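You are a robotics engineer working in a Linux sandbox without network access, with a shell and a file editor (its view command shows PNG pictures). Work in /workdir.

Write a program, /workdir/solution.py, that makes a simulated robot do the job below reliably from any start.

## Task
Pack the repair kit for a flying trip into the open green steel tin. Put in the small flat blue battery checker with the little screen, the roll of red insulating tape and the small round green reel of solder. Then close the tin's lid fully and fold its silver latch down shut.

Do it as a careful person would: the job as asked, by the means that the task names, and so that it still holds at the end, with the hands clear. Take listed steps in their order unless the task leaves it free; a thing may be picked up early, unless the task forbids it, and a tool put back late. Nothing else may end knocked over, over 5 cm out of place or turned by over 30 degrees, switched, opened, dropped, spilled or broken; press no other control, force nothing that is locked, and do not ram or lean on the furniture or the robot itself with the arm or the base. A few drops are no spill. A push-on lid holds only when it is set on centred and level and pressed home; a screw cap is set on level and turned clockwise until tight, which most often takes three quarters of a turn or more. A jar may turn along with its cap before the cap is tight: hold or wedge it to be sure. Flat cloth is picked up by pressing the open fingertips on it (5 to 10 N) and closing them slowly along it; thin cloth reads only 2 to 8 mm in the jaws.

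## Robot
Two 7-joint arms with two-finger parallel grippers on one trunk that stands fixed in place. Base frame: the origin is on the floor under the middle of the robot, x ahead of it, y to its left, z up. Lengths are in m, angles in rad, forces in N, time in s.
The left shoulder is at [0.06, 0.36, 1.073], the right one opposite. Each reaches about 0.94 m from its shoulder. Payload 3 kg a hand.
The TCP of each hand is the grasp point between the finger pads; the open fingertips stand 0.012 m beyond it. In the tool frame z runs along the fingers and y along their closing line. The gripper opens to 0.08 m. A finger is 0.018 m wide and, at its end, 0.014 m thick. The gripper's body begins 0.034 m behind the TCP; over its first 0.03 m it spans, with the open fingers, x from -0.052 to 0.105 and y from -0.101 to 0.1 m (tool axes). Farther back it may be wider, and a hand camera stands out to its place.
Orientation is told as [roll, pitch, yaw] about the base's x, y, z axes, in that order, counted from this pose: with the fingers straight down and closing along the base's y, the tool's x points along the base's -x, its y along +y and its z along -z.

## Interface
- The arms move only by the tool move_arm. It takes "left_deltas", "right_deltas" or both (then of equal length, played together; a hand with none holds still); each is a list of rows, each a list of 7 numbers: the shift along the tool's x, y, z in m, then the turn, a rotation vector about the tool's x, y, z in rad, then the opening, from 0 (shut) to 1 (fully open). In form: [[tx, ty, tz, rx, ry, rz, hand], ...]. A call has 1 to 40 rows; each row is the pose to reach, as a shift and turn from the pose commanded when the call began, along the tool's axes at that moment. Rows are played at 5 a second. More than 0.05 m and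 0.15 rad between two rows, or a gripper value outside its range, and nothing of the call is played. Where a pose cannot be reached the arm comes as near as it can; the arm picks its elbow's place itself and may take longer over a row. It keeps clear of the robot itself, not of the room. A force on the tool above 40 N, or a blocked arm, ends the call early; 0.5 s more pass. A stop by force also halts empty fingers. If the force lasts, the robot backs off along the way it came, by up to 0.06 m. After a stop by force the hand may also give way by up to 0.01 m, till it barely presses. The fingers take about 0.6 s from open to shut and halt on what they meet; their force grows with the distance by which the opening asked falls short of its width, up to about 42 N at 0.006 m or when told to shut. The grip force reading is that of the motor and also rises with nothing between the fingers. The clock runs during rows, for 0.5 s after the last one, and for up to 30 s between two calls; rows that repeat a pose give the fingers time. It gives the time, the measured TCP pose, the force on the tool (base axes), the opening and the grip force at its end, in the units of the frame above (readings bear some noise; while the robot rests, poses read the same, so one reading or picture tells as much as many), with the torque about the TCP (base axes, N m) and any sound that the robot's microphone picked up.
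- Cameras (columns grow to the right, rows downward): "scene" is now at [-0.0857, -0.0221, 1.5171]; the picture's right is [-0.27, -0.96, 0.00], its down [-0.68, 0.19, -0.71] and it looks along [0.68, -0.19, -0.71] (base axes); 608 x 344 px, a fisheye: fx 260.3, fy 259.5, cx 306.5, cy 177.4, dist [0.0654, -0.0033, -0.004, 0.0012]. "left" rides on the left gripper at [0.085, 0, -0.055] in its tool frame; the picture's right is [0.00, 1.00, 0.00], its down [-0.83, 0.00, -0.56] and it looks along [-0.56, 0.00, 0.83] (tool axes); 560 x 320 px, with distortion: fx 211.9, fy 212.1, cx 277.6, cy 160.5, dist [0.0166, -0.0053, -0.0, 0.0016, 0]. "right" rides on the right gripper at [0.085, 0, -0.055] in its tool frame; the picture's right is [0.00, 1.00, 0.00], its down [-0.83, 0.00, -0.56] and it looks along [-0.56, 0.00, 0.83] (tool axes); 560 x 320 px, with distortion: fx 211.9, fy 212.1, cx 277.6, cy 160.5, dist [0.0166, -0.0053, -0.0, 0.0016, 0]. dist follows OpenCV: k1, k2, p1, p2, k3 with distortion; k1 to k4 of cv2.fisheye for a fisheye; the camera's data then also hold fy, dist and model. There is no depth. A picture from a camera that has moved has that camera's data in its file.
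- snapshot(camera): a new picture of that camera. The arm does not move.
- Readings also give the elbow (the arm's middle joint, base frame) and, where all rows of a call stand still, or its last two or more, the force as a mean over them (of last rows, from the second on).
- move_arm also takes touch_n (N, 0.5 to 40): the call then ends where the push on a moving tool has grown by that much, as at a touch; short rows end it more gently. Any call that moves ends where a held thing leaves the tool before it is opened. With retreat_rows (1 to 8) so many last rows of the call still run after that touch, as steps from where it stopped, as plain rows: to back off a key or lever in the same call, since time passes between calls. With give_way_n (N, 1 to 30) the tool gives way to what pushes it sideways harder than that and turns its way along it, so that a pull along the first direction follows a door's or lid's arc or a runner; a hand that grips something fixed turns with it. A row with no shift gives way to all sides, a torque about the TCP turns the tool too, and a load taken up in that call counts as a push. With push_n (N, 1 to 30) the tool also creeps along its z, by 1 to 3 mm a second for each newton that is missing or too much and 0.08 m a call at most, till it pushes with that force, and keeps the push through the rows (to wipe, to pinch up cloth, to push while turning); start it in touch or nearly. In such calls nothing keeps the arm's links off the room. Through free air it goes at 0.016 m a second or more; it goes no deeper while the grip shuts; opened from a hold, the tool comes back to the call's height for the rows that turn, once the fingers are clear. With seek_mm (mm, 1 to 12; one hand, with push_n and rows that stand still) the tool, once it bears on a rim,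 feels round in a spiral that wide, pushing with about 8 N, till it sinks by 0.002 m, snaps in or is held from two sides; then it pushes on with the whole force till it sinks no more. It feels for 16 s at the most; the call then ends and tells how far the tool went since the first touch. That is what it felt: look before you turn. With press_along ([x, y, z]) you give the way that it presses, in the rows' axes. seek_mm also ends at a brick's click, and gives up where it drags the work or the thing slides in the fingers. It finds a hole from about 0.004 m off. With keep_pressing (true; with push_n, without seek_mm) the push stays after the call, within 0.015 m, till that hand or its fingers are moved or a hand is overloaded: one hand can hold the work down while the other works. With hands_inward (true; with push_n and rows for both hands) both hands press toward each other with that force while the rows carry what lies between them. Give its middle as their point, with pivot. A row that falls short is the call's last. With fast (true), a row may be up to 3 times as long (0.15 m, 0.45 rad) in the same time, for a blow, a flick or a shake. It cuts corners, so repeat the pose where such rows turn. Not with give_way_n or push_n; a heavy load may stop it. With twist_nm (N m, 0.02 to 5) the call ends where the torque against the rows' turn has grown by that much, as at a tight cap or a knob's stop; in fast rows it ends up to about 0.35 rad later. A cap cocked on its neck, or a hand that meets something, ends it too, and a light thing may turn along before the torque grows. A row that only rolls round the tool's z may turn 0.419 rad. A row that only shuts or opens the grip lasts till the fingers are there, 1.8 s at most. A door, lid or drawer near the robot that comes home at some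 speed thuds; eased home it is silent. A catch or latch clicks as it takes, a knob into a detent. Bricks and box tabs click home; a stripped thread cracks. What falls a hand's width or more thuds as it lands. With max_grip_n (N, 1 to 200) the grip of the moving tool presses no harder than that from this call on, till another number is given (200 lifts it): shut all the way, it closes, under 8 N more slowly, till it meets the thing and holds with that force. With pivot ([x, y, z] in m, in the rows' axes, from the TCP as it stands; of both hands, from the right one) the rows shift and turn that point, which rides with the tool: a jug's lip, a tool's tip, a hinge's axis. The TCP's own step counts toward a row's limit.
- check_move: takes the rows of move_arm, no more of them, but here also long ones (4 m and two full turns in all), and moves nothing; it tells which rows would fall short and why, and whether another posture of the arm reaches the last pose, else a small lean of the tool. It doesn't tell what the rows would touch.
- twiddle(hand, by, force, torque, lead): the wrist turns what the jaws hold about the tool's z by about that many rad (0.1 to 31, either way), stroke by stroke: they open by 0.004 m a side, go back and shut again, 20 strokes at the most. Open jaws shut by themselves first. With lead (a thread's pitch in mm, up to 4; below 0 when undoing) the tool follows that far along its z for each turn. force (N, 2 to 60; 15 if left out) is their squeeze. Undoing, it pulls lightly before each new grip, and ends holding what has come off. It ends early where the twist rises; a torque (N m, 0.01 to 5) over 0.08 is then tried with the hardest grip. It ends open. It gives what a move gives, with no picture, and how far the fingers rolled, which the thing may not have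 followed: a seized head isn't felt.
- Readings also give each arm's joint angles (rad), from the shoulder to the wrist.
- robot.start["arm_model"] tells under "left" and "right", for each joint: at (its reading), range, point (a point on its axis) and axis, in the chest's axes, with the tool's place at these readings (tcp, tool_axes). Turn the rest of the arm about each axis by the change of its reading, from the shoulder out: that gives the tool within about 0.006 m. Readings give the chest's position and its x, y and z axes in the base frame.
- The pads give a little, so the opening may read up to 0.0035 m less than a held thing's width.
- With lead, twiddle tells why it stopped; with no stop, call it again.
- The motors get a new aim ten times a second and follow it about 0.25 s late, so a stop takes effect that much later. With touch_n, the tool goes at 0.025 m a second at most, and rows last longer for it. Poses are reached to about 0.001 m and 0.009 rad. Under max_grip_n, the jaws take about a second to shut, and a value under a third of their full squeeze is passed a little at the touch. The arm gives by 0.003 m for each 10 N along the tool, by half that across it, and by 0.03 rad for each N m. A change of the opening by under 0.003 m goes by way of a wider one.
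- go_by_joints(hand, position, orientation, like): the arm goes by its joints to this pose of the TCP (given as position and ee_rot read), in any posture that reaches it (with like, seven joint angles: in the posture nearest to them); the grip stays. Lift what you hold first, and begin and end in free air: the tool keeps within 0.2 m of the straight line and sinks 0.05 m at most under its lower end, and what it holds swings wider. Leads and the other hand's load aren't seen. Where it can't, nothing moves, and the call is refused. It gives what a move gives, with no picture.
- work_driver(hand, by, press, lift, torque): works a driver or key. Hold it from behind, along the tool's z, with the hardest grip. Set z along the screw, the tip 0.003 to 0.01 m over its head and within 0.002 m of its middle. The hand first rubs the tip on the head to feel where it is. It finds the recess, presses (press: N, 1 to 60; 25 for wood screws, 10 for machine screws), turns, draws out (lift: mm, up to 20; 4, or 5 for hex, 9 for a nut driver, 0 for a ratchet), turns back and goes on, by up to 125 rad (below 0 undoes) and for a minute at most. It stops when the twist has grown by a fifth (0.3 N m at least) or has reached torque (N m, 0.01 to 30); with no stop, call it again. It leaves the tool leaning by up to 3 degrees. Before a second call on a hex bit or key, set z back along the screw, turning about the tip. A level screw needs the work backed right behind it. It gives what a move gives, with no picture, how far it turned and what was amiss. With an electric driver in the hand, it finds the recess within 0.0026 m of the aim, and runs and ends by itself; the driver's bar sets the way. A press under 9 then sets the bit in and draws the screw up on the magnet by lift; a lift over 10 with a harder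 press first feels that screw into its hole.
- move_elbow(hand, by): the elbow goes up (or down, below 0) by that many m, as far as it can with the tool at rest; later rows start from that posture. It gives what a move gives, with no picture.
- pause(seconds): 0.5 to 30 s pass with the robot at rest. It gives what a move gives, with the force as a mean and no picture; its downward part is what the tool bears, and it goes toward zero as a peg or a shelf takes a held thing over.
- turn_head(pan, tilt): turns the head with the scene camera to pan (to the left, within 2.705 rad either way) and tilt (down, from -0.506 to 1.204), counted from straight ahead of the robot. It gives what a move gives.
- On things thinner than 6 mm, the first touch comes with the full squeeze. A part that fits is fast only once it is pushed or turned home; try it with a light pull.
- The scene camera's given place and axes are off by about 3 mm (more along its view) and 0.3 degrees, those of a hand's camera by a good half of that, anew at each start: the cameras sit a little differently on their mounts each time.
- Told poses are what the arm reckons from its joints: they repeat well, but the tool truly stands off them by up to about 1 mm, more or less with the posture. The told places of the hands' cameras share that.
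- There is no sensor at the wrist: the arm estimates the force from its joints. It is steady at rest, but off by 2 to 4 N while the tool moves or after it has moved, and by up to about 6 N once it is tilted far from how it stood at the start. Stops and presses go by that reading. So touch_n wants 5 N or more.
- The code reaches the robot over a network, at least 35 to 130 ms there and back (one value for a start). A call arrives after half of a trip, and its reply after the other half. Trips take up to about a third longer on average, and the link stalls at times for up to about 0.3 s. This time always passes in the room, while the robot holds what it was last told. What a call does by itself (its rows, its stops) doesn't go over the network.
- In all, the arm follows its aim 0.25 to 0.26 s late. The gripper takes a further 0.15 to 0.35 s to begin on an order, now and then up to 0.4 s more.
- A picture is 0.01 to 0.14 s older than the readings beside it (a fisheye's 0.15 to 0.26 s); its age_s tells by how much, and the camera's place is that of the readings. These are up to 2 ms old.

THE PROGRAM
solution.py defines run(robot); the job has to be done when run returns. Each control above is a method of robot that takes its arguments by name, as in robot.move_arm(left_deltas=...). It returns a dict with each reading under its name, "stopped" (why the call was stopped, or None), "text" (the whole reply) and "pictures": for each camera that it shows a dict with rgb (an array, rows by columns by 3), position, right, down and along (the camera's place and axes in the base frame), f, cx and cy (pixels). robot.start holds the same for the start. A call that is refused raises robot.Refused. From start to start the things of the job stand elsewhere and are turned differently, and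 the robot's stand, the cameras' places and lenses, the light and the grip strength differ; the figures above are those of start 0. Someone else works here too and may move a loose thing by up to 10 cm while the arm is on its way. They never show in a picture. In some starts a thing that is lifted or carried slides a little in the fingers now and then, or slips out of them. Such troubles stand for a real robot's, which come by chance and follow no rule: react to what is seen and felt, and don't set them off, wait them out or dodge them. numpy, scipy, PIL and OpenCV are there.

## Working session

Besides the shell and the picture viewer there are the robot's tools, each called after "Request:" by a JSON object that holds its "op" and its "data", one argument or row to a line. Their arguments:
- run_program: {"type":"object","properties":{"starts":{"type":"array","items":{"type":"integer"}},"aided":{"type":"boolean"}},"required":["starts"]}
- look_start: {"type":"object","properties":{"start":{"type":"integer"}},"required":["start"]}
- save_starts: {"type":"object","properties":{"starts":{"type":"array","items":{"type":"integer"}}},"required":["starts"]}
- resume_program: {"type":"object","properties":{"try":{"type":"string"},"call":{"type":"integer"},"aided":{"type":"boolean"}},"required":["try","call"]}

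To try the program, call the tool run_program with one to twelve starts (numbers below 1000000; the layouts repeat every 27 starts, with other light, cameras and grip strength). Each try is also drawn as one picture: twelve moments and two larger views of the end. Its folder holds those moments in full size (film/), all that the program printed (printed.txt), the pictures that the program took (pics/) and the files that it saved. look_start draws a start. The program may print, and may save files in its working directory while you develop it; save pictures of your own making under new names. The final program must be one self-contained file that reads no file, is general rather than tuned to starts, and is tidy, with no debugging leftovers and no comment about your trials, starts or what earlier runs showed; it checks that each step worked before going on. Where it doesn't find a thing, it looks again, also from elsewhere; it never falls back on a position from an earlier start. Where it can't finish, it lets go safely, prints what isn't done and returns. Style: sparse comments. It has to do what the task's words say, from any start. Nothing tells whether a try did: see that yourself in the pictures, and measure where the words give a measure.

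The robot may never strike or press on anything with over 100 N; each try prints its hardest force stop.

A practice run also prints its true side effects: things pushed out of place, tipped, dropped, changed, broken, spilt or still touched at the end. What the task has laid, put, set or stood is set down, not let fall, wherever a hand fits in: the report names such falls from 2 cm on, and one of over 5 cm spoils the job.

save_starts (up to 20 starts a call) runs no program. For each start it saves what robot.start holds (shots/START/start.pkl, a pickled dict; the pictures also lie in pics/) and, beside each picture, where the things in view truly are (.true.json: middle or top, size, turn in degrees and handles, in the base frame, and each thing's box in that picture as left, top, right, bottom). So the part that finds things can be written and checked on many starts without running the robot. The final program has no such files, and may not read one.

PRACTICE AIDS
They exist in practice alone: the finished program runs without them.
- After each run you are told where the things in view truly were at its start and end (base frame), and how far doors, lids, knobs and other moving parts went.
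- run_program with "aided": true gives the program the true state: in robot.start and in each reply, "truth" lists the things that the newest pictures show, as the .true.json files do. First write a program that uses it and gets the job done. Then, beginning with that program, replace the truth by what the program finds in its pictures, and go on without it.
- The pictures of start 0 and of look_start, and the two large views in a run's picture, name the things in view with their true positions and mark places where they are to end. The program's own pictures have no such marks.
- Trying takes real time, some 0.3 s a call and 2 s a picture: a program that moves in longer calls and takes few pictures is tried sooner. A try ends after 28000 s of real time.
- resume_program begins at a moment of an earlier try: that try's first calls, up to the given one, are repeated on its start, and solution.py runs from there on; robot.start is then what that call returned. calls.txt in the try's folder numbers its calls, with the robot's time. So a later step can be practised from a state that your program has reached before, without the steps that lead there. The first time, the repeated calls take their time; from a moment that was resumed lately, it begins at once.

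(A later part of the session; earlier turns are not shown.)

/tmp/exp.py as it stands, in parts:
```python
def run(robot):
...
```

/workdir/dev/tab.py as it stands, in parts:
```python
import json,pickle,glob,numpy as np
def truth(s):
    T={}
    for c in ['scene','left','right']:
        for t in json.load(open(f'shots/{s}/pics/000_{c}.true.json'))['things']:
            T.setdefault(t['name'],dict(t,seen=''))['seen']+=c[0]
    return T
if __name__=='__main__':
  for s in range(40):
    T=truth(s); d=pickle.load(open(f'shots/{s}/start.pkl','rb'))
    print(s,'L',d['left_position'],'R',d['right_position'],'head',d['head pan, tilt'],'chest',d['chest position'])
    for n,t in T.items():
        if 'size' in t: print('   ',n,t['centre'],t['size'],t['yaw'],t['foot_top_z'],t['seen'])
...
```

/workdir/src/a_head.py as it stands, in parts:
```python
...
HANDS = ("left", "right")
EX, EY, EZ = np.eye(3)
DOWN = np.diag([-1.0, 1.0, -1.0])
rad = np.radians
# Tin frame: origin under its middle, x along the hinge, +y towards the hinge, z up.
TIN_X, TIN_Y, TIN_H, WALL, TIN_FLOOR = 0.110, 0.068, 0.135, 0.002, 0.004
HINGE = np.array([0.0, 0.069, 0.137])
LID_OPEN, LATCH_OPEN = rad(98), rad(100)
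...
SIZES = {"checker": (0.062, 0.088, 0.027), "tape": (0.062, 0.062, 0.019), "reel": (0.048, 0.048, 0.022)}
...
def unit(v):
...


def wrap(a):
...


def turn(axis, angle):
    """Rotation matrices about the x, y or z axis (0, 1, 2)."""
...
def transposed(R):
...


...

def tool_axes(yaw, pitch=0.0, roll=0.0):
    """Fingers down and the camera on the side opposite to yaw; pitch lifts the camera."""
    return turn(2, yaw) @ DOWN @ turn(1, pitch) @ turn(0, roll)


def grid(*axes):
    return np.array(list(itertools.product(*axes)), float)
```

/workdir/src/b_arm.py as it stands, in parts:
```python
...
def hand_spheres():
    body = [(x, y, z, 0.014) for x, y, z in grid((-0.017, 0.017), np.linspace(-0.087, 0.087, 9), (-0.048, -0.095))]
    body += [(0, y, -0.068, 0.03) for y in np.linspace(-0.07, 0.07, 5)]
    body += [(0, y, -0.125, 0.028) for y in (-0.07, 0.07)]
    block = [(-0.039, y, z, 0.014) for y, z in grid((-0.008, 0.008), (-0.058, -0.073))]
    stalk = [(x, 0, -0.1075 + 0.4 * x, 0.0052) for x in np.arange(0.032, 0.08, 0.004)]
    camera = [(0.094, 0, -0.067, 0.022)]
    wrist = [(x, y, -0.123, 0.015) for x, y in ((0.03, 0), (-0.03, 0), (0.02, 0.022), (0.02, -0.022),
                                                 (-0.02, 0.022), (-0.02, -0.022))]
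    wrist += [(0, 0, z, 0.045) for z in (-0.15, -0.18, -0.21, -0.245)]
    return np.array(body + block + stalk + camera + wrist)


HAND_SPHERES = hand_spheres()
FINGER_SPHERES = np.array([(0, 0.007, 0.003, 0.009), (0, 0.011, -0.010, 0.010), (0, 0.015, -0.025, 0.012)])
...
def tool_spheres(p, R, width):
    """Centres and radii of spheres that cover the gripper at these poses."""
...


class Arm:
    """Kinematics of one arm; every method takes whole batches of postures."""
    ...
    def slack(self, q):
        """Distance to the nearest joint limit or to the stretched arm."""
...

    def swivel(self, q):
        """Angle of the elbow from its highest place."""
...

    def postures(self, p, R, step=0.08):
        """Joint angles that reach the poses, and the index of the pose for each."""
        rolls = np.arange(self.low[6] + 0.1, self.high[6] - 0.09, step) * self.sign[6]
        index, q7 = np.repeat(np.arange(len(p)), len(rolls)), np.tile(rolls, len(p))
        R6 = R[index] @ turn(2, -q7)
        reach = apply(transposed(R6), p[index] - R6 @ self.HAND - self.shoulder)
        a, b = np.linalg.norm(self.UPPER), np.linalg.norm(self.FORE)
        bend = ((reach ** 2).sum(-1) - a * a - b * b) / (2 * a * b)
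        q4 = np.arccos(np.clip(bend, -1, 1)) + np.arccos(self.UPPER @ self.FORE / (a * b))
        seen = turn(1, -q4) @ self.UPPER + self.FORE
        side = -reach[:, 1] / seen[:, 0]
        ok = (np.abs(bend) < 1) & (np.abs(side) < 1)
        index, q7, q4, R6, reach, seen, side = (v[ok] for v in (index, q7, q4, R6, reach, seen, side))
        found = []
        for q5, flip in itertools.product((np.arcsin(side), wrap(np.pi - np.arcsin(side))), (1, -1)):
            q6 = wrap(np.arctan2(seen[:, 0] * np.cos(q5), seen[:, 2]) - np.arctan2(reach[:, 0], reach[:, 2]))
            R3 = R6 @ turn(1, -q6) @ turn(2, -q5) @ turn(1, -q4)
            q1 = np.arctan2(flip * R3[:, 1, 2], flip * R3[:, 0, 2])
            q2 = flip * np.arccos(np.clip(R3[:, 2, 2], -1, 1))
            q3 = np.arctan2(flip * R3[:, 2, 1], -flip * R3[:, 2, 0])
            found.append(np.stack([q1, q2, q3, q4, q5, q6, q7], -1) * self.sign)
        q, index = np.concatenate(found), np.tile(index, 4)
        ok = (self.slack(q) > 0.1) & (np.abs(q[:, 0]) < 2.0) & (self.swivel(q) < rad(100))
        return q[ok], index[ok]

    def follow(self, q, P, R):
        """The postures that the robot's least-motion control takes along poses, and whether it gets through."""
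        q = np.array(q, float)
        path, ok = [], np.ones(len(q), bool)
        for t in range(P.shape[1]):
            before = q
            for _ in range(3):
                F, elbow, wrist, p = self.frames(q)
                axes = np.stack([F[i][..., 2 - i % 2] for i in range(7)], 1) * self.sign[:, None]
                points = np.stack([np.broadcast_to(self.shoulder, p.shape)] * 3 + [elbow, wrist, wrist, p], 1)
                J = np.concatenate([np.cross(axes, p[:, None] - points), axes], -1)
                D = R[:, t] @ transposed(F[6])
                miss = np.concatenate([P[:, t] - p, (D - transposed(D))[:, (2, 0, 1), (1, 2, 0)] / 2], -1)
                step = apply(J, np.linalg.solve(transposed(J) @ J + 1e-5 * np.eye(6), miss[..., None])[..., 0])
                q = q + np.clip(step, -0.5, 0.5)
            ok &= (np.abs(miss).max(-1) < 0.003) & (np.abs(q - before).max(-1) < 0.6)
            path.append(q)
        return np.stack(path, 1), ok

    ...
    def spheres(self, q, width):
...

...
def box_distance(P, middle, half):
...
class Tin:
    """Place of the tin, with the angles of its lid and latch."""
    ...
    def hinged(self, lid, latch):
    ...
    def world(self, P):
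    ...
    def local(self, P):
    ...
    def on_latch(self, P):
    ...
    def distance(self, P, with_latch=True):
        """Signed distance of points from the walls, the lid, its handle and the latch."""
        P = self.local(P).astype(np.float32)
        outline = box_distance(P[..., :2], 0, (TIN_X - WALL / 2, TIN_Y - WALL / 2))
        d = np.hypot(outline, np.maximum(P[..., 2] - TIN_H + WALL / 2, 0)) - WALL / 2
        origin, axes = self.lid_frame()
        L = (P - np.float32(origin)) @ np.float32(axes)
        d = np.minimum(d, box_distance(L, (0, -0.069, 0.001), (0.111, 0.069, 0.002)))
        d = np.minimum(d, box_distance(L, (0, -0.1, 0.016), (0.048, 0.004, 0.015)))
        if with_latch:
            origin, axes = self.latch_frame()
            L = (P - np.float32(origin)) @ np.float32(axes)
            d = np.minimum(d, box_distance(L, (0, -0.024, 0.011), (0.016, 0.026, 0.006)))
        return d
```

View /tmp/a.png

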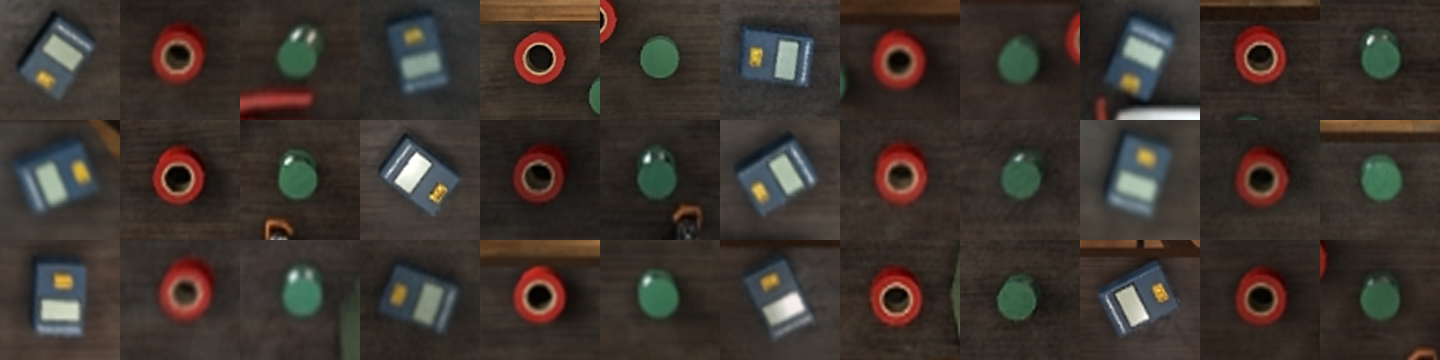

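```bash
cd /workdir
python3 - <<'E'
s=open('src/a_head.py').read()
s=s.replace("0.110, 0.068, 0.135, 0.002, 0.004","0.110, 0.065, 0.135, 0.002, 0.004").replace("[0.0, 0.069, 0.137]","[0.0, 0.066, 0.137]")
a=s.index("def tool_axes"); b=s.index("def grid")
s=s[:a]+'''def axes_of(pose):
    """Tool axes of poses given as x, y, z, roll, pitch, yaw; pitch lifts the hand's camera."""
    pose = np.asarray(pose, float)
    return turn(2, pose[..., 5]) @ turn(1, pose[..., 4]) @ turn(0, pose[..., 3]) @ DOWN


def pose_of(p, R):
    return np.r_[p, Rotation.from_matrix(R @ DOWN).as_euler("xyz")]


def shifted(pose, by):
    out = np.array(pose, float)
    out[..., :3] += by
    return out


def backed(pose, by):
    return shifted(pose, -by * axes_of(pose)[..., 2])


def between(keys, counts):
    """Straight runs through key poses (second last axis), with so many steps for each run."""
    runs = [keys[..., :1, :]]
    for i, n in enumerate(counts):
        a, b = keys[..., i:i + 1, :], keys[..., i + 1:i + 2, :]
        runs.append(a + (b - a) * np.arange(1, n + 1)[:, None] / n)
    return np.concatenate(runs, -2)


'''+s[b:]
s=s.replace("def grid(*axes):\n    return np.array(list(itertools.product(*axes)), float)","def grid(*axes):\n    return np.stack(np.meshgrid(*axes, indexing=\"ij\"), -1).reshape(-1, len(axes)).astype(float)")
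open('src/a_head.py','w').write(s)
s=open('src/b_arm.py').read()
s=s.replace("-0.1075 + 0.4 * x","-0.1055 + 0.4 * x")
s=s.replace('''    def postures(self, p, R, step=0.08):
        """Joint angles that reach the poses, and the index of the pose for each."""
''','''    def postures(self, poses, step=0.08):
        """Joint angles that reach the poses, and the index of the pose for each."""
        p, R = poses[:, :3], axes_of(poses)
''')
s=s.replace('''    def follow(self, q, P, R):
        """The postures that the robot's least-motion control takes along poses, and whether it gets through."""
        q = np.array(q, float)
''','''    def follow(self, q, poses):
        """The postures that the robot's least-motion control takes along poses, and whether it gets through."""
        q, P, R = np.array(q, float), poses[..., :3], axes_of(poses)
''')
s=s.replace("(np.abs(q - before).max(-1) < 0.6)","(np.abs(q - before).max(-1) < 0.8) & (self.slack(q) > 0.06)")
s=s.replace("box_distance(L, (0, -0.069, 0.001), (0.111, 0.069, 0.002))","box_distance(L, (0, -0.066, 0.001), (0.111, 0.067, 0.002))")
s=s.replace("box_distance(L, (0, -0.024, 0.011), (0.016, 0.026, 0.006))","box_distance(L, (0, -0.027, 0.007), (0.016, 0.028, 0.007))")
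open('src/b_arm.py','w').write(s)
E
cat > src/c_plan.py <<'E'


# ---------------------------------------------------------------- planning

TIGHT, ROOMY = 0.0035, 0.014
TRUNK = np.array([(-0.12, 0, z, 0.1) for z in (1.0, 1.2, 1.4, 1.55)])
CAMERA_AT, CAMERA_AIM = np.array([0.085, 0, -0.055]), unit([-0.45, 0, 0.89])
GRASP_HEIGHT = {"checker": 0.021, "tape": 0.016, "reel": 0.016}
APPROACH = 0.1


def opening_for(name):
    return min(0.08, SIZES[name][0] + 0.022)


def thing_spheres(name, place):
    """Centres of spheres of 0.01 m radius round the outline of a thing that lies at place (x, y, z, yaw)."""
    width, length, height = SIZES[name]
    if name == "checker":
        flat = grid((0.01 - width / 2, width / 2 - 0.01), (0.01 - length / 2, 0, length / 2 - 0.01))
    else:
        flat = (width / 2 - 0.01) * turn(2, np.arange(8) * np.pi / 4)[:, :2, 0]
    return place[:3] + np.c_[flat, np.full(len(flat), 0.01)] @ turn(2, place[3]).T


class Space:
    """What one arm has to keep clear of: the bench, the tin, loose things and the rest of the robot."""

    def __init__(self, arm, tin, things, others):
        self.arm, self.tin, self.things = arm, tin, things
        centres, radii = others
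        self.others = np.vstack([np.c_[centres, radii][radii > 0.02], TRUNK])

    def without(self, name):
        things = {n: place for n, place in self.things.items() if n != name}
        return Space(self.arm, self.tin, things, (self.others[:-len(TRUNK), :3], self.others[:-len(TRUNK), 3]))

    def _gap(self, centres, radii, tin, with_latch):
        index = np.arange(len(radii))
        finger, link = index < 2 * len(FINGER_SPHERES), index >= 2 * len(FINGER_SPHERES) + len(HAND_SPHERES)
        tin = tin or self.tin
        # The camera's stalk may come down onto the rim.
        gap = tin.distance(centres, with_latch) + np.select([radii < 0.006, link], [TIGHT, -0.007], 0)
        gap = np.minimum(gap, centres[..., 2] - tin.origin[2] - np.select([finger, link], [-0.003, 0.07], 0.02))
        for name, place in self.things.items():
            half = np.array(SIZES[name]) / 2
            gap = np.minimum(gap, box_distance((centres - place[:3]) @ turn(2, place[3]), half * EZ, half))
        return (gap - radii).min(-1)

    def tool_gap(self, poses, width, tin=None, with_latch=True):
        return self._gap(*tool_spheres(poses[..., :3], axes_of(poses), width), tin, with_latch)

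    def gap(self, q, width, tin=None, with_latch=True):
        centres, radii = self.arm.spheres(q, width)
        big = radii > 0.02
        own, other = centres[..., big, :], self.others[:, :3]
        squares = (own ** 2).sum(-1)[..., None] + (other ** 2).sum(-1) - 2 * own @ other.T
        robot = (np.sqrt(np.maximum(squares, 0)) - self.others[:, 3]).min(-1) - radii[big]
        return np.minimum(self._gap(centres, radii, tin, with_latch), robot.min(-1) - 0.02)

    def postures(self, poses, width, need, tin=None, with_latch=True):
        """Clear postures for the poses: joint angles, pose index and awkwardness."""
        usable = np.flatnonzero(self.tool_gap(poses, width, tin, with_latch) > need)
        q, index = self.arm.postures(poses[usable])
        # One posture for each pose and band of elbow places is enough.
        side = np.sign(q[:, 4]) * np.round(self.arm.swivel(q) / rad(15))
        awkward = self.awkwardness(q)
        order = np.argsort(awkward)
        keep = order[np.unique((index * 64 + side)[order], return_index=True)[1]]
        gap = self.gap(q[keep], width, tin, with_latch)
        keep = keep[gap > need]
        return q[keep], usable[index[keep]], awkward[keep]

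    def awkwardness(self, q):
        return 0.5 * self.arm.swivel(q) ** 2 + 2 * np.maximum(0.35 - self.arm.slack(q), 0) + 0.1 * np.abs(q[..., 2])

    def sees(self, eyes, target):
        line = eyes[..., None, :] + (target - eyes[..., None, :]) * np.linspace(0, 0.93, 40)[:, None]
        return self.tin.distance(line).min(-1) > 0.008

    def passable(self, q, poses, width, need):
        path, ok = self.arm.follow(q[None], poses[None])
        return bool(ok[0] and (self.gap(path[0], width) > need).all())

    def route(self, start, goal, width):
        """Postures that lead through free air from one posture to another, or None."""
        ends = np.array([start, goal])
        end_gaps, end_places = self.gap(ends, width), self.arm.pose(ends)[0]
        reach = np.hypot(*end_places[:, :2].T).max() + 0.04

        def clear(a, b):
            line = np.linspace(a, b, int(np.abs(b - a).max() / 0.05) + 2)
            away = np.abs(line[:, None] - ends).max(-1)
            need = np.minimum((np.minimum(end_gaps, 0.04) - 0.003 + 0.04 * away).min(-1), 0.04)
            p, R = self.arm.pose(line)
            tame = np.hypot(p[:, 0], p[:, 1]).max() < reach and R[:, 2, 2].max() < -0.3
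            return tame and (self.gap(line, width) > need).all()

        def length(*stops):
            return np.linalg.norm(np.diff(stops, axis=0) * [1, 1, 1, 1, 0.5, 0.5, 0.2], axis=-1).sum()

        if clear(start, goal):
            return [goal]
        rng, near = np.random.default_rng(0), []
        for end, place in zip(ends, end_places):
            q = end + rng.normal(size=(600, 7)) * rng.uniform(0.05, 0.45, (600, 1))
            p, R = self.arm.pose(q)
            q = q[(self.arm.slack(q) > 0.1) & (p[:, 2] > place[2]) & (R[:, 2, 2] < -0.6)]
            q = q[np.argsort(-np.minimum(self.gap(q, width), 0.15) + 0.05 * np.abs(q - end).max(-1))[:40]]
            near.append([end] + [v for v in q if clear(end, v)][:12])
        pairs = sorted(itertools.product(*near), key=lambda ab: length(start, *ab, goal))
        for a, b in pairs:
            if clear(a, b):
                return [v for v in (a, b) if v is not near[0][0] and v is not near[1][0]] + [goal]
        for a, b in pairs[::4]:
            middle = np.r_[(a[0] + a[2] + b[0] + b[2]) / 2, -0.45, 0, 1.6, 0, 2.0, (a[6] + b[6]) / 2]
            if clear(a, middle) and clear(middle, b):
                return [a, middle, b, goal]
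        return None


class Plan:
    def __init__(self, **fields):
        self.__dict__.update(fields)


def in_batches(cost, size=150, most=2400):
    """Indices of the cheapest options first; later batches also sample the dearer ones."""
    order = np.argsort(cost)
    order = order[np.isfinite(cost[order])]
    if len(order) > most:
        order = order[np.unique(np.r_[np.arange(size), np.geomspace(size, len(order) - 1, most - size).astype(int)])]
    return (order[i:i + size] for i in range(0, len(order), size))


def grasp_poses(name, place):
    """Poses that take a thing between the pads, and their costs."""
    pitches = rad([-20, -10, 0, 10, 20, 30, 40])
    if name == "checker":
        side, skew, shift, pitch = grid((-1, 1), rad([-12, 0, 12]), (-0.012, 0, 0.008, 0.02), pitches).T
        yaw = place[3] + side * np.pi / 2 + skew
        cost = 4 * np.abs(skew) + 25 * np.abs(shift - 0.005)
    else:
        yaw, shift, pitch = grid(rad(np.arange(0, 360, 15)), (-0.005, 0, 0.005), pitches).T
        cost = 80 * np.abs(shift)
    at = place[:3] - shift[:, None] * turn(2, yaw)[:, :, 0] + GRASP_HEIGHT[name] * EZ
    return np.c_[at, 0 * yaw, pitch, yaw], cost + 1.2 * np.abs(pitch)


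def tin_poses(tin, name, support, middle=None):
    """Poses in the tin, with the camera outside the front wall: the poses, those above the rim, costs and falls."""
    rest = support + GRASP_HEIGHT[name]
    heights = max(rest, 0.052) + np.array([0, 0.004, 0.009, 0.015, 0.022, 0.03, 0.04])
    roll, pitch, wall, z = grid(rad([-10, -5, 0, 5, 10]), rad(np.arange(-30, 11, 5)), (0.04, 0.048, 0.056), heights).T
    poses = np.c_[0 * z, 0 * z, z, roll, pitch, np.full(len(z), np.pi / 2)]
    R, depth = axes_of(poses), TIN_H - z
    poses[:, 0] = R[:, 0, 2] * (0.034 + np.maximum(depth, 0.034)) / 2
    poses[:, 1] = -TIN_Y + (wall - depth * R[:, 2, 0]) / -R[:, 1, 0]
    rise = TIN_H + 0.055 - z
    above = shifted(poses, np.c_[0 * z, rise * np.tan(np.minimum(pitch, 0)), rise])
    off = np.abs(poses[:, 1] - (-0.014 if middle is None else middle))
    fall = z - rest
    cost = 50 * fall + 100 * np.maximum(fall - 0.028, 0) + np.abs(pitch) + 3 * np.abs(roll)
    cost += (10 if middle is None else 35) * off
    for w in (poses, above):
        w[:, :3] = tin.world(w[:, :3])
        w[:, 5] += tin.yaw
    return poses, above, cost, fall


CARRY_STEPS = (4, 5, 6, 6, 3, 4)
CARRY_NEED = np.r_[[TIGHT] * 5, 0.006, 0.009, [ROOMY] * 14, 0.012, 0.01, 0.008, [TIGHT] * 5]


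def carry_keys(tin, goal, above, grasp, way):
    """Key poses from the release back to the grasp, by one of several ways round or over the lid."""
    hover = backed(grasp, APPROACH)
    level = np.maximum(above[:, 2], hover[:, 2])
    top = shifted(hover, 0)
    top[:, 2] = level
    a, b = above + (top - above) / 3, above + (top - above) * 2 / 3
    start, end = tin.local(above[:, :3]), tin.local(top[:, :3])
    corners = {1: ((0, -0.13), None), 2: ((0.235, -0.04), None), 3: ((-0.235, -0.04), None),
               4: ((0.235, -0.04), (0.22, 0.17)), 5: ((-0.235, -0.04), (-0.22, 0.17))}
    for k, (first, second) in corners.items():
        on = way == k
        a[on] = above[on]
        a[on, :2] = tin.world([*first, 0])[:2]
        b[on] = (a[on] + top[on]) / 2
        if second:
            b[on, :2] = tin.world([*second, 0])[:2]
    for k, sideways in ((6, 0.0), (7, 0.07), (8, -0.07)):
        on = way == k
        a[on], b[on] = above[on], top[on]
        a[on, :3] = tin.world(start[on] * [1, 1, 0] + [sideways, 0, 0.355])
        b[on, :3] = tin.world(end[on] * [0.5, 0, 0] + [sideways, 0.18, 0.355])
    return np.stack([goal, above, a, b, top, hover, grasp], 1)


def plan_carry(space, name, place, goals, above, goal_cost, survey, tilt_cost=1.0):
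    """The cheapest way for this arm to take a thing to one of the goal poses, or None."""
    arm, tin, width = space.arm, space.tin, opening_for(name)
    grasps, grasp_cost = grasp_poses(name, place)
    grasp_cost = grasp_cost + survey.crowding(grasps, width, name, place)
    hovers = backed(grasps, APPROACH)
    fine = space.tool_gap(hovers, width) > 0.008
    fine &= space.sees(hovers[:, :3] + axes_of(hovers) @ CAMERA_AT, place[:3] + 0.02 * EZ)
    grasps, grasp_cost = grasps[fine], grasp_cost[fine]
    gq, gi, g_awkward = space.postures(grasps, width, TIGHT + 0.002)
    if not len(gq):
        return None
    order = np.argsort(g_awkward)
    best = order[np.unique(gi[order], return_index=True)[1]]
    best = best[np.argsort(grasp_cost[gi[best]] + g_awkward[best])[:70]]
    gq, grasps, grasp_cost = gq[best], grasps[gi[best]], grasp_cost[gi[best]] + 0.5 * g_awkward[best]
    load = (thing_spheres(name, place) - grasps[:, None, :3]) @ axes_of(grasps)

    reachable = np.unique(arm.postures(above, 0.15)[1])
    rq, ri, r_awkward = space.postures(goals[reachable], width, TIGHT)
    ri = reachable[ri]
    options = np.argsort(goal_cost[ri] + r_awkward)[:600]
    path, ok = arm.follow(rq[options], between(np.stack([goals[ri[options]], above[ri[options]]], 1), [4]))
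    options = options[ok & (space.gap(path, width) > TIGHT).all(-1)]
    if not len(options):
        return None
    options = options[np.unique(np.r_[np.arange(12), np.geomspace(12, 600, 30).astype(int)].clip(0, len(options) - 1))]
    rq, ri, release_cost = rq[options], ri[options], goal_cost[ri[options]] + r_awkward[options]

    r, g, way = grid(np.arange(len(rq)), np.arange(len(gq)), np.arange(9)).astype(int).T
    grasp = grasps[g]
    # The wrist must not wind past its stop, which settles the direction of the turn.
    swing = (gq[g, 6] - rq[r, 6]) * -arm.sign[6]
    grasp[:, 5] = goals[ri[r], 5] + swing + wrap(grasp[:, 5] - goals[ri[r], 5] - swing)
    keys = carry_keys(tin, goals[ri[r]], above[ri[r]], grasp, way)
    legs = np.linalg.norm(np.diff(keys[..., :3], axis=1), axis=-1)
    track = between(keys[:, 1:5, :3], (3, 3, 3))
    cost = release_cost[r] + grasp_cost[g] + tilt_cost * np.abs(grasp[:, 4] - keys[:, 0, 4])
    cost += 1.5 * legs.sum(-1) + 0.15 * np.abs(grasp[:, 5] - keys[:, 0, 5]) + 4 * survey.off_bench(track).mean(-1)
    cost[tin.distance(track).min(-1) < 0.035] = np.inf

    for batch in in_batches(cost):
        poses = between(keys[batch], CARRY_STEPS)
        held = poses[:, :, None, :3] + load[g[batch], None] @ transposed(axes_of(poses))
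        ok = (tin.distance(held).min(-1) - 0.01 > CARRY_NEED).all(-1)
        batch, poses = batch[ok], poses[ok]
        path, ok = arm.follow(rq[r[batch]], poses)
        batch, path = batch[ok], path[ok]
        ok = (space.gap(path, width) > CARRY_NEED).all(-1)
        if ok.any():
            batch, path = batch[ok], path[ok]
            total = cost[batch] + 0.5 * space.awkwardness(path).max(-1)
            k = total.argmin()
            return Plan(side=arm.side, cost=total[k], keys=keys[batch[k], ::-1].copy(), goal=ri[r[batch[k]]],
                        start=path[k, -1 - CARRY_STEPS[-1]], load=load[g[batch[k]]])
    return None


def plan_view(space, target, distances, q_now, steepness=1.0, avoid=()):
    """Postures, best first, from which the hand's camera sees a point."""
    pitch, yaw, far = grid(rad([-35, -20, -5, 10, 25]), rad(np.arange(0, 360, 20)), distances).T
    poses = np.c_[np.zeros((len(yaw), 4)), pitch, yaw]
    R = axes_of(poses)
    eyes = target - far[:, None] * (R @ CAMERA_AIM)
    poses[:, :3] = eyes - R @ CAMERA_AT
    slant = np.arccos(-(R @ CAMERA_AIM)[:, 2])
    cost = steepness * slant + 3 * (far - min(distances))
    for eye in avoid:
        cost += 12 * np.maximum(0.2 - np.linalg.norm(eyes - eye, axis=-1), 0)
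    fine = space.sees(eyes, target) & (poses[:, 2] > space.tin.origin[2] + 0.16)
    q, index, awkward = space.postures(poses[fine], 0.08, 0.03)
    cost = cost[fine][index] + awkward + 0.12 * np.abs(q - q_now).sum(-1)
    order = np.argsort(cost)
    return q[order], cost[order]


LATCH_GRIP = np.array([0, -0.033, 0.008])
LID_STEPS = np.linspace(0, 1, 11)


def lid_poses(tin, flip, roll, pitch_open, pitch_shut, steps=LID_STEPS):
    """Poses that pinch the latch by its edges while the lid swings shut; the latch swivels between the pads."""
    places = np.array([tin.hinged(tin.lid * (1 - s), tin.latch).on_latch(LATCH_GRIP) for s in steps])
    poses = np.zeros((len(flip), len(steps), 6))
    poses[..., :3] = places
    lean = pitch_open[:, None] + (pitch_shut - pitch_open)[:, None] * steps
    poses[..., 3] = roll[:, None]
    poses[..., 4] = lean * flip[:, None]
    poses[..., 5] = tin.yaw + flip[:, None] * np.pi / 2
    return poses


def plan_lid(space):
    arm, tin = space.arm, space.tin
    options = grid((1, -1), rad([-14, -7, 0, 7, 14]), rad(np.arange(-60, 61, 15)), rad([-60, -45, -30, -15, 0, 15]))
    poses = lid_poses(tin, *options.T)
    shut = tin.hinged(0, tin.latch)
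    fine = space.tool_gap(poses[:, -1], 0.056, shut, False) > 0.005
    options, poses = options[fine], poses[fine]
    q, index, awkward = space.postures(poses[:, 0], 0.07, 0.005, with_latch=False)
    _, roll, first, last = options[index].T
    # Turning the hand along with the lid lessens the slip between the pads.
    cost = awkward + 6 * np.abs(roll) + 0.4 * (last - first) + 0.6 * np.abs(last + 0.3) + 0.4 * np.abs(first)
    for batch in in_batches(cost):
        swing = poses[index[batch]]
        leave = shifted(swing[:, -1:], 0.04 * EZ)
        path, ok = arm.follow(q[batch], np.concatenate([swing, leave], 1))
        back, ok_back = arm.follow(q[batch], np.stack([backed(swing[:, 0], d) for d in (0.03, 0.06)], 1))
        ok &= ok_back
        batch, path, back = batch[ok], path[ok], back[ok]
        ok = (space.gap(back, 0.07, with_latch=False) > [0.005, 0.012]).all(-1)
        for t, s in enumerate(np.r_[LID_STEPS, 1]):
            ok &= space.gap(path[:, t], 0.056, tin.hinged(tin.lid * (1 - s), tin.latch), False) > 0.005
        if ok.any():
            batch, path, back = batch[ok], path[ok], back[ok]
            total = cost[batch] + space.awkwardness(path).max(-1)
            k = total.argmin()
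            return Plan(side=arm.side, cost=total[k], start=back[k, -1], grip=options[index[batch[k]]][:, None])
    return None


LATCH_FACE = -TIN_Y - 0.009
FOLD_STEPS = (3, 2, 2, 2)


def fold_poses(tin, roll, pitch, yaw, low):
    """Poses that take the shut fingertips down onto the latch and then press it against the front wall."""
    poses = np.zeros((len(yaw), 5, 6))
    poses[..., 3:] = np.c_[roll, pitch, yaw][:, None]
    tips = grid((-0.009, 0.009), (-0.012, 0.012), (0.012,)) @ transposed(axes_of(poses[:, 0]))
    lead = np.c_[tips[..., 0].mean(-1), tips[..., 1].max(-1), tips[..., 2].min(-1)]
    track = np.array([(0, -0.021, 0.08), (0, -0.021, 0.03), (0, -0.017, 0.005), (0, -0.01, 0), (0, 0, 0)])
    poses[..., :3] = tin.world(track + (np.c_[0 * low, 0 * low + LATCH_FACE, low] - lead)[:, None])
    poses[..., 5] += tin.yaw
    return poses


def plan_fold(space):
    arm, tin = space.arm, space.tin
    yaws = rad([-130, -110, -90, -70, -50, 50, 70, 90, 110, 130])
    options = grid(rad([-20, -10, 0, 10, 20]), rad(np.arange(-40, 41, 10)), yaws, (0.097, 0.102, 0.107))
    keys = fold_poses(tin, *options.T)
    q, index, awkward = space.postures(keys[:, -1], 0.0, TIGHT, with_latch=False)
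    lean = axes_of(keys[index, 0])[:, :, 2] @ tin.axes
    roll, _, yaw, low = options[index].T
    cost = awkward + 2 * np.abs(lean[:, 1] - 0.25) + 1.5 * np.abs(roll) + np.abs(np.cos(yaw)) + 60 * (low - 0.097)
    for batch in in_batches(cost):
        path, ok = arm.follow(q[batch], between(keys[index[batch], ::-1], FOLD_STEPS[::-1]))
        batch, path = batch[ok], path[ok]
        ok = (space.gap(path, 0.0, with_latch=False) > TIGHT).all(-1) & (space.gap(path[:, -1], 0.0) > 0.008)
        if ok.any():
            batch, path = batch[ok], path[ok]
            total = cost[batch] + space.awkwardness(path).max(-1)
            k = total.argmin()
            return Plan(side=arm.side, cost=total[k], start=path[k, -1], grip=options[index[batch[k]]][:, None])
    return None
E
cat > dev/offline.py <<'E'
import sys,time,pickle; sys.path.insert(0,'dev')
exec(''.join(open(f'src/{f}.py').read() for f in('a_head','b_arm','c_plan')))
from tab import truth
NAMES={'checker':'pack checker','tape':'insulating tape','reel':'solder reel'}
def true_tin(t):
    c=np.array([*t['centre'][:2],0.9])+turn(2,rad(t['yaw']))@[0,0.003,0]; return Tin(*c,rad(t['yaw']))
class NoSurvey:
    def crowding(s,g,*a): return np.zeros(len(g))
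    def off_bench(s,P): return (P[...,0]<0.53)*1.0
def setup(s):
    T=truth(s); st=pickle.load(open(f'shots/{s}/start.pkl','rb')); arms={h:Arm(h,st) for h in HANDS}
    tin=true_tin(T['steel battery tin']); things={n:np.array([*T[m]['centre'][:2],0.9,rad(T[m]['yaw'])]) for n,m in NAMES.items()}
    park={}
    for h in HANDS:
        q,_=arms[h].postures(np.array([[0.33,-0.44*arms[h].inward,1.4,0,0,0]]),0.02); park[h]=q[(arms[h].swivel(q)+np.abs(q[:,2])).argmin()]
    sp={h:Space(arms[h],tin,things,arms[o].spheres(park[o],0.08)) for h,o in zip(HANDS,HANDS[::-1])}
    return arms,tin,things,park,sp
if __name__=='__main__':
  for s in map(int,sys.argv[1:] or range(27)):
    arms,tin,things,park,sp=setup(s); print('start',s,'yaw',round(np.degrees(tin.yaw)))
    support=TIN_FLOOR
    for n in NAMES:
        goals,above,cost,fall=tin_poses(tin,n,support); out=f'   {n:8s}'; t0=time.time()
        for h in HANDS:
            sp[h]=sp[h].without(n); p=plan_carry(sp[h],n,things[n],goals,above,cost,NoSurvey())
            if p: out+=f" {h} c={p.cost:.1f} fall={fall[p.goal]*1000:.0f} g_p={np.degrees(p.keys[0,4]):.0f} rel={np.degrees(p.keys[-1,3:5]).round()} zmax={p.keys[:,2].max():.2f} xmin={p.keys[:,0].min():.2f} route={len(sp[h].route(park[h],p.start,0.08) or [])}"
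        print(out,f'{time.time()-t0:.1f}s'); support+=SIZES[n][2]
    out='   lid '; t0=time.time()
    for h in HANDS:
        p=plan_lid(sp[h])
        if p: out+=f" {h} c={p.cost:.1f} {p.grip[0,0]} {np.degrees(p.grip[1:,0]).round()} r={len(sp[h].route(park[h],p.start,0.08) or [])}"
    out+=' | fold'
    for h in HANDS:
        sp[h].tin=tin.hinged(0,LATCH_OPEN); p=plan_fold(sp[h])
        if p: out+=f" {h} c={p.cost:.1f} {np.degrees(p.grip[:3,0]).round()} {p.grip[3,0]}"
    print(out,f'{time.time()-t0:.1f}s')
E
OMP_NUM_THREADS=1 python3 dev/offline.py 2>&1 | cut -c1-220
```

```text
start 0 yaw 6
   checker  left c=5.4 fall=27 g_p=40 rel=[0. 0.] zmax=1.25 xmin=0.57 route=1 1.2s
   tape     left c=2.6 fall=5 g_p=-10 rel=[0. 0.] zmax=1.09 xmin=0.63 route=2 right c=1.6 fall=5 g_p=0 rel=[0. 0.] zmax=1.09 xmin=0.64 route=1 1.9s
   reel     right c=1.5 fall=0 g_p=0 rel=[ 0. -5.] zmax=1.09 xmin=0.66 route=1 1.0s
   lid  left c=0.0 -1.0 [  0.  15. -15.] r=1 right c=0.8 1.0 [  0. -60. -30.] r=1 | fold left c=0.2 [  0.  10. -90.] 0.097 right c=0.2 [  0. -10.  90.] 0.097 0.9s
start 1 yaw -94
   checker  left c=2.7 fall=27 g_p=0 rel=[0. 0.] zmax=1.09 xmin=0.59 route=1 right c=3.1 fall=27 g_p=0 rel=[0. 0.] zmax=1.09 xmin=0.59 route=2 2.0s
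   tape     right c=1.4 fall=5 g_p=0 rel=[0. 0.] zmax=1.09 xmin=0.57 route=1 1.4s
   reel     left c=4.6 fall=0 g_p=30 rel=[10.  0.] zmax=1.09 xmin=0.56 route=2 right c=0.9 fall=0 g_p=0 rel=[0. 0.] zmax=1.09 xmin=0.59 route=1 2.9s
   lid  left c=0.4 1.0 [  0. -30. -15.] r=2 right c=0.1 -1.0 [  0. -15. -15.] r=2 | fold left c=0.2 [  0. -10.  90.] 0.097 right c=0.2 [  0.  10. -90.] 0.097 1.2s
start 2 yaw 11
   checker  1.6s
   tape     left c=3.2 fall=9 g_p=0 rel=[0. 0.] zmax=1.09 xmin=0.56 route=3 right c=1.2 fall=5 g_p=0 rel=[0. 0.] zmax=1.09 xmin=0.56 route=1 1.6s
   reel     left c=3.9 fall=0 g_p=30 rel=[0. 0.] zmax=1.09 xmin=0.59 route=3 right c=1.1 fall=0 g_p=0 rel=[0. 0.] zmax=1.09 xmin=0.59 route=1 1.8s
   lid  left c=0.5 -1.0 [ 0.  0. 15.] r=1 right c=0.2 1.0 [  0. -15. -15.] r=1 | fold left c=2.5 [-20.  10. 130.] 0.107 right c=0.2 [  0. -10.  90.] 0.097 0.7s
start 3 yaw 1
   checker  0.6s
   tape     left c=1.4 fall=5 g_p=0 rel=[0. 0.] zmax=1.09 xmin=0.61 route=2 right c=3.7 fall=27 g_p=0 rel=[-10. -15.] zmax=1.09 xmin=0.61 route=1 1.7s
   reel     left c=1.1 fall=0 g_p=0 rel=[0. 0.] zmax=1.09 xmin=0.72 route=2 right c=2.8 fall=9 g_p=0 rel=[-10. -15.] zmax=1.09 xmin=0.72 route=1 1.6s
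   lid  left c=-0.1 -1.0 [  0.  30. -15.] r=1 | fold left c=0.2 [  0.  10. -90.] 0.097 right c=0.2 [  0. -20.  90.] 0.097 0.6s
start 4 yaw -77
   checker  left c=3.2 fall=27 g_p=0 rel=[0. 0.] zmax=1.09 xmin=0.58 route=1 0.9s
   tape     right c=1.4 fall=5 g_p=0 rel=[0. 0.] zmax=1.09 xmin=0.65 route=1 1.2s
   reel     right c=0.9 fall=0 g_p=0 rel=[0. 0.] zmax=1.09 xmin=0.65 route=1 1.2s
   lid  left c=0.4 1.0 [  0. -30. -15.] r=2 right c=0.3 -1.0 [  0. -30. -15.] r=2 | fold left c=0.2 [  0.  10. -90.] 0.097 right c=0.2 [  0. -10.  90.] 0.097 1.1s
start 5 yaw -69
   checker  left c=2.9 fall=27 g_p=0 rel=[0. 0.] zmax=1.09 xmin=0.63 route=1 0.8s
   tape     right c=1.9 fall=9 g_p=0 rel=[ 0. -5.] zmax=1.09 xmin=0.72 route=1 1.1s
   reel     right c=1.2 fall=0 g_p=-10 rel=[  0. -10.] zmax=1.09 xmin=0.72 route=1 0.8s
   lid  left c=0.6 -1.0 [  0. -45. -30.] r=2 right c=0.8 1.0 [  0. -60. -15.] r=1 | fold left c=0.2 [  0. -10.  90.] 0.097 right c=0.2 [  0. -10.  90.] 0.097 0.9s
start 6 yaw -113
   checker  left c=2.9 fall=27 g_p=0 rel=[0. 0.] zmax=1.09 xmin=0.64 route=1 1.0s
   tape     right c=1.5 fall=5 g_p=0 rel=[0. 0.] zmax=1.09 xmin=0.53 route=1 1.1s
   reel     right c=1.2 fall=0 g_p=0 rel=[0. 0.] zmax=1.09 xmin=0.53 route=1 1.2s
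   lid  left c=0.3 1.0 [  0. -30. -15.] r=1 right c=0.4 -1.0 [  0. -30. -15.] r=2 | fold left c=0.2 [  0.  10. -90.] 0.097 right c=0.2 [  0.  10. -90.] 0.097 1.0s
start 7 yaw -173
   checker  left c=3.0 fall=27 g_p=0 rel=[0. 0.] zmax=1.09 xmin=0.67 route=1 0.9s
   tape     right c=2.3 fall=5 g_p=0 rel=[0. 0.] zmax=1.25 xmin=0.60 route=1 0.8s
   reel     left c=3.1 fall=0 g_p=30 rel=[ 0. 10.] zmax=1.25 xmin=0.56 route=3 right c=2.2 fall=0 g_p=0 rel=[0. 0.] zmax=1.25 xmin=0.58 route=1 2.3s
   lid  left c=0.4 1.0 [  0. -30. -15.] r=1 right c=0.2 -1.0 [ 0. 15.  0.] r=1 | fold left c=0.2 [  0. -10.  90.] 0.097 right c=0.8 [-10.  20. -90.] 0.097 0.7s
start 8 yaw -34
   checker  left c=5.9 fall=42 g_p=0 rel=[-10.   0.] zmax=1.25 xmin=0.68 route=1 0.5s
   tape     right c=1.4 fall=5 g_p=0 rel=[0. 0.] zmax=1.09 xmin=0.73 route=1 1.2s
   reel     right c=0.8 fall=0 g_p=0 rel=[0. 0.] zmax=1.09 xmin=0.73 route=1 1.0s
   lid  left c=2.2 -1.0 [ 14. -45. -60.] r=2 right c=0.6 1.0 [  0. -45. -30.] r=1 | fold left c=0.6 [ 10.  20. -90.] 0.097 right c=0.2 [  0. -10.  90.] 0.097 0.7s
start 9 yaw -8
   checker  left c=3.4 fall=27 g_p=10 rel=[0. 5.] zmax=1.25 xmin=0.65 route=1 0.7s
   tape     left c=2.7 fall=5 g_p=30 rel=[ 0. 10.] zmax=1.09 xmin=0.61 route=1 right c=1.8 fall=9 g_p=0 rel=[ 0. -5.] zmax=1.09 xmin=0.61 route=1 1.6s
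   reel     left c=1.5 fall=0 g_p=-10 rel=[0. 0.] zmax=1.09 xmin=0.69 route=2 right c=1.0 fall=0 g_p=0 rel=[ 0. -5.] zmax=1.09 xmin=0.71 route=1 1.6s
   lid  left c=0.2 -1.0 [ 0. 45.  0.] r=1 right c=0.9 1.0 [  0. -60. -15.] r=1 | fold left c=0.4 [ 10.  20. -90.] 0.097 right c=0.2 [  0. -10.  90.] 0.097 0.7s
start 10 yaw -12
   checker  left c=3.8 fall=27 g_p=10 rel=[ 0. 10.] zmax=1.25 xmin=0.54 route=1 right c=3.3 fall=27 g_p=0 rel=[0. 0.] zmax=1.25 xmin=0.53 route=2 1.6s
   tape     right c=1.1 fall=5 g_p=0 rel=[0. 0.] zmax=1.09 xmin=0.61 route=1 1.1s
   reel     right c=1.0 fall=0 g_p=0 rel=[0. 0.] zmax=1.09 xmin=0.60 route=1 1.4s
   lid  left c=0.4 -1.0 [ 0. 30.  0.] r=1 right c=-0.0 1.0 [  0.   0. -15.] r=1 | fold left c=1.1 [ 10.  10. -90.] 0.107 right c=0.2 [  0. -20.  90.] 0.097 0.8s
start 11 yaw -111
   checker  left c=2.8 fall=27 g_p=0 rel=[0. 0.] zmax=1.09 xmin=0.56 route=1 right c=3.2 fall=27 g_p=20 rel=[ 0. 10.] zmax=1.09 xmin=0.57 route=2 1.7s
   tape     left c=5.0 fall=5 g_p=30 rel=[ 5. 10.] zmax=1.09 xmin=0.51 route=2 right c=1.8 fall=5 g_p=0 rel=[0. 0.] zmax=1.25 xmin=0.58 route=1 2.5s
   reel     right c=1.8 fall=0 g_p=-10 rel=[0. 0.] zmax=1.25 xmin=0.59 route=1 1.1s
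   lid  left c=0.1 -1.0 [  0. -15. -15.] r=1 right c=0.4 -1.0 [  0. -30. -15.] r=2 | fold left c=0.2 [  0.  10. -90.] 0.097 right c=0.2 [  0.  10. -90.] 0.097 1.1s
start 12 yaw -135
   checker  left c=2.8 fall=27 g_p=0 rel=[0. 0.] zmax=1.09 xmin=0.60 route=1 right c=4.8 fall=27 g_p=-20 rel=[0. 0.] zmax=1.09 xmin=0.57 route=2 1.7s
   tape     right c=2.0 fall=5 g_p=0 rel=[0. 0.] zmax=1.25 xmin=0.55 route=1 1.1s
   reel     right c=1.5 fall=0 g_p=0 rel=[0. 0.] zmax=1.25 xmin=0.56 route=1 1.1s
   lid  left c=0.2 1.0 [  0. -15. -15.] r=1 right c=0.4 -1.0 [  0. -30. -15.] r=2 | fold left c=0.2 [  0. -20.  90.] 0.097 right c=0.2 [  0.  10. -90.] 0.097 1.0s
start 13 yaw -139
   checker  left c=2.9 fall=27 g_p=0 rel=[0. 0.] zmax=1.09 xmin=0.70 route=1 0.9s
   tape     right c=2.1 fall=5 g_p=0 rel=[0. 0.] zmax=1.25 xmin=0.65 route=1 0.9s
   reel     right c=1.7 fall=0 g_p=0 rel=[0. 0.] zmax=1.25 xmin=0.65 route=1 1.0s
   lid  left c=0.6 1.0 [  0. -45. -15.] r=1 right c=0.8 -1.0 [  0. -60. -30.] r=2 | fold left c=0.2 [  0. -10.  90.] 0.097 right c=0.2 [  0.  10. -90.] 0.097 0.8s
start 14 yaw -66
   checker  left c=3.0 fall=27 g_p=0 rel=[0. 0.] zmax=1.09 xmin=0.53 route=1 right c=4.5 fall=27 g_p=30 rel=[0. 5.] zmax=1.09 xmin=0.55 route=2 1.8s
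   tape     right c=1.4 fall=5 g_p=0 rel=[0. 0.] zmax=1.09 xmin=0.64 route=1 1.3s
   reel     right c=1.0 fall=0 g_p=0 rel=[0. 0.] zmax=1.09 xmin=0.65 route=1 1.3s
   lid  left c=0.6 1.0 [  0. -45. -30.] r=2 right c=0.1 -1.0 [  0. -15. -15.] r=1 | fold left c=0.2 [  0.  10. -90.] 0.097 right c=0.2 [  0.  10. -90.] 0.097 1.0s
start 15 yaw -74
   checker  left c=3.3 fall=27 g_p=0 rel=[0. 0.] zmax=1.09 xmin=0.55 route=1 0.9s
   tape     right c=1.3 fall=5 g_p=0 rel=[0. 0.] zmax=1.09 xmin=0.63 route=1 1.4s
   reel     right c=1.0 fall=0 g_p=0 rel=[0. 0.] zmax=1.09 xmin=0.64 route=1 1.4s
   lid  left c=0.3 1.0 [  0. -30. -15.] r=2 right c=0.4 1.0 [  0. -30. -15.] r=1 | fold left c=0.2 [  0. -10.  90.] 0.097 right c=0.2 [  0.  10. -90.] 0.097 1.0s
start 16 yaw -164
   checker  left c=3.2 fall=31 g_p=0 rel=[ 0. -5.] zmax=1.09 xmin=0.63 route=1 right c=5.0 fall=27 g_p=40 rel=[ 0. 10.] zmax=1.09 xmin=0.63 route=1 1.4s
   tape     right c=2.2 fall=5 g_p=10 rel=[ 0. 10.] zmax=1.25 xmin=0.68 route=1 1.0s
   reel     2.3s
   lid  left c=0.8 1.0 [  0. -60. -30.] r=1 right c=-0.1 -1.0 [  0.  30. -15.] r=1 | fold left c=0.2 [  0. -10.  90.] 0.097 right c=0.2 [  0.  10. -90.] 0.097 0.9s
start 17 yaw 87
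   checker  left c=6.5 fall=49 g_p=-20 rel=[  0. -20.] zmax=1.09 xmin=0.63 route=1 0.8s
   tape     0.4s
   reel     left c=2.9 fall=4 g_p=20 rel=[  0. -15.] zmax=1.09 xmin=0.64 route=2 1.3s
   lid  left c=0.2 1.0 [ 0. 30.  0.] r=2 right c=0.9 1.0 [ 0. 15. 15.] r=2 | fold left c=0.3 [  0.  10. -90.] 0.097 1.0s
start 18 yaw -19
   checker  left c=3.3 fall=27 g_p=0 rel=[0. 0.] zmax=1.25 xmin=0.64 route=1 0.8s
   tape     right c=1.7 fall=5 g_p=0 rel=[0. 0.] zmax=1.09 xmin=0.72 route=1 1.1s
   reel     left c=4.5 fall=0 g_p=30 rel=[0. 5.] zmax=1.09 xmin=0.49 route=2 right c=1.0 fall=0 g_p=0 rel=[ 0. -5.] zmax=1.09 xmin=0.72 route=1 1.7s
   lid  left c=0.7 -1.0 [  7.   0. -15.] r=1 right c=0.8 1.0 [  0. -60. -30.] r=1 | fold left c=0.4 [  0.  10. -90.] 0.097 right c=0.2 [  0. -10.  90.] 0.097 0.8s
start 19 yaw 25
   checker  1.9s
   tape     right c=1.8 fall=5 g_p=0 rel=[0. 0.] zmax=1.09 xmin=0.64 route=1 1.2s
   reel     left c=4.4 fall=0 g_p=30 rel=[  5. -15.] zmax=1.09 xmin=0.63 route=2 right c=1.3 fall=0 g_p=0 rel=[0. 0.] zmax=1.09 xmin=0.64 route=1 1.9s
   lid  left c=0.2 -1.0 [ 0. 15.  0.] r=1 right c=0.2 1.0 [  0. -15. -15.] r=1 | fold left c=0.8 [  0.   0. -90.] 0.102 right c=0.2 [  0.  10. -90.] 0.097 0.8s
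start 20 yaw 128
   checker  left c=7.8 fall=49 g_p=-20 rel=[  5. -20.] zmax=1.09 xmin=0.70 route=1 0.6s
   tape     left c=7.7 fall=35 g_p=30 rel=[ 10. -20.] zmax=1.25 xmin=0.56 route=2 1.2s
   reel     0.4s
   lid  left c=0.4 1.0 [ 0. 30. 15.] r=2 | fold left c=1.0 [ 20. -10.  70.] 0.097 0.9s
start 21 yaw -69
   checker  left c=3.2 fall=27 g_p=0 rel=[0. 0.] zmax=1.09 xmin=0.60 route=1 right c=4.6 fall=27 g_p=30 rel=[0. 0.] zmax=1.09 xmin=0.60 route=2 1.5s
   tape     right c=1.7 fall=5 g_p=0 rel=[0. 0.] zmax=1.09 xmin=0.70 route=1 1.0s
   reel     right c=1.0 fall=0 g_p=0 rel=[0. 0.] zmax=1.09 xmin=0.70 route=1 1.3s
   lid  left c=0.6 1.0 [  0. -45. -30.] r=2 right c=0.6 -1.0 [  0. -45. -15.] r=1 | fold left c=0.2 [  0. -10.  90.] 0.097 right c=0.2 [  0.  10. -90.] 0.097 0.9s
start 22 yaw 13
   checker  right c=8.7 fall=42 g_p=30 rel=[  0. -10.] zmax=1.25 xmin=0.55 route=3 1.4s
   tape     right c=1.5 fall=5 g_p=0 rel=[0. 0.] zmax=1.09 xmin=0.62 route=1 1.3s
   reel     right c=1.3 fall=0 g_p=0 rel=[0. 0.] zmax=1.09 xmin=0.59 route=1 1.4s
   lid  left c=1.4 -1.0 [ 7. 30. 15.] r=1 right c=-0.1 1.0 [  0.  15. -15.] r=1 | fold right c=0.2 [  0.  10. -90.] 0.097 1.1s
start 23 yaw 12
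   checker  1.7s
   tape     right c=1.3 fall=5 g_p=0 rel=[0. 0.] zmax=1.09 xmin=0.72 route=1 2.2s
   reel     right c=1.5 fall=0 g_p=-10 rel=[  0. -10.] zmax=1.09 xmin=0.72 route=1 0.9s
   lid  left c=0.6 -1.0 [ 0. 15. 15.] r=1 right c=0.8 1.0 [  0. -60. -30.] r=1 | fold left c=2.4 [-20.  10. 130.] 0.107 right c=0.2 [  0. -10.  90.] 0.097 0.7s
start 24 yaw 155
   checker  left c=3.9 fall=27 g_p=-10 rel=[0. 0.] zmax=1.09 xmin=0.68 route=2 1.1s
   tape     left c=3.6 fall=5 g_p=20 rel=[0. 0.] zmax=1.25 xmin=0.58 route=2 1.4s
   reel     0.4s
   lid  left c=0.6 1.0 [  0. -45. -30.] r=1 right c=2.1 -1.0 [-14.  15.  15.] r=1 | fold left c=0.2 [  0.  10. -90.] 0.097 0.9s
start 25 yaw -137
   checker  left c=2.8 fall=27 g_p=0 rel=[0. 0.] zmax=1.09 xmin=0.69 route=1 1.0s
   tape     right c=1.9 fall=5 g_p=0 rel=[0. 0.] zmax=1.25 xmin=0.60 route=1 1.3s
   reel     right c=2.7 fall=0 g_p=30 rel=[0. 5.] zmax=1.25 xmin=0.65 route=1 1.1s
   lid  left c=0.6 1.0 [  0. -45. -15.] r=1 right c=0.6 -1.0 [  0. -45. -30.] r=2 | fold left c=0.2 [  0. -10.  90.] 0.097 right c=0.2 [  0. -10.  90.] 0.097 1.0s
start 26 yaw -156
   checker  left c=7.6 fall=27 g_p=10 rel=[0. 5.] zmax=1.09 xmin=0.24 route=1 1.4s
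   tape     left c=4.8 fall=5 g_p=0 rel=[0. 0.] zmax=1.25 xmin=0.37 route=1 1.8s
   reel     left c=3.8 fall=0 g_p=0 rel=[0. 0.] zmax=1.09 xmin=0.38 route=2 2.1s
   lid  left c=-0.0 1.0 [  0.   0. -15.] r=1 | fold left c=0.2 [  0.  10. -90.] 0.097 1.1s
```

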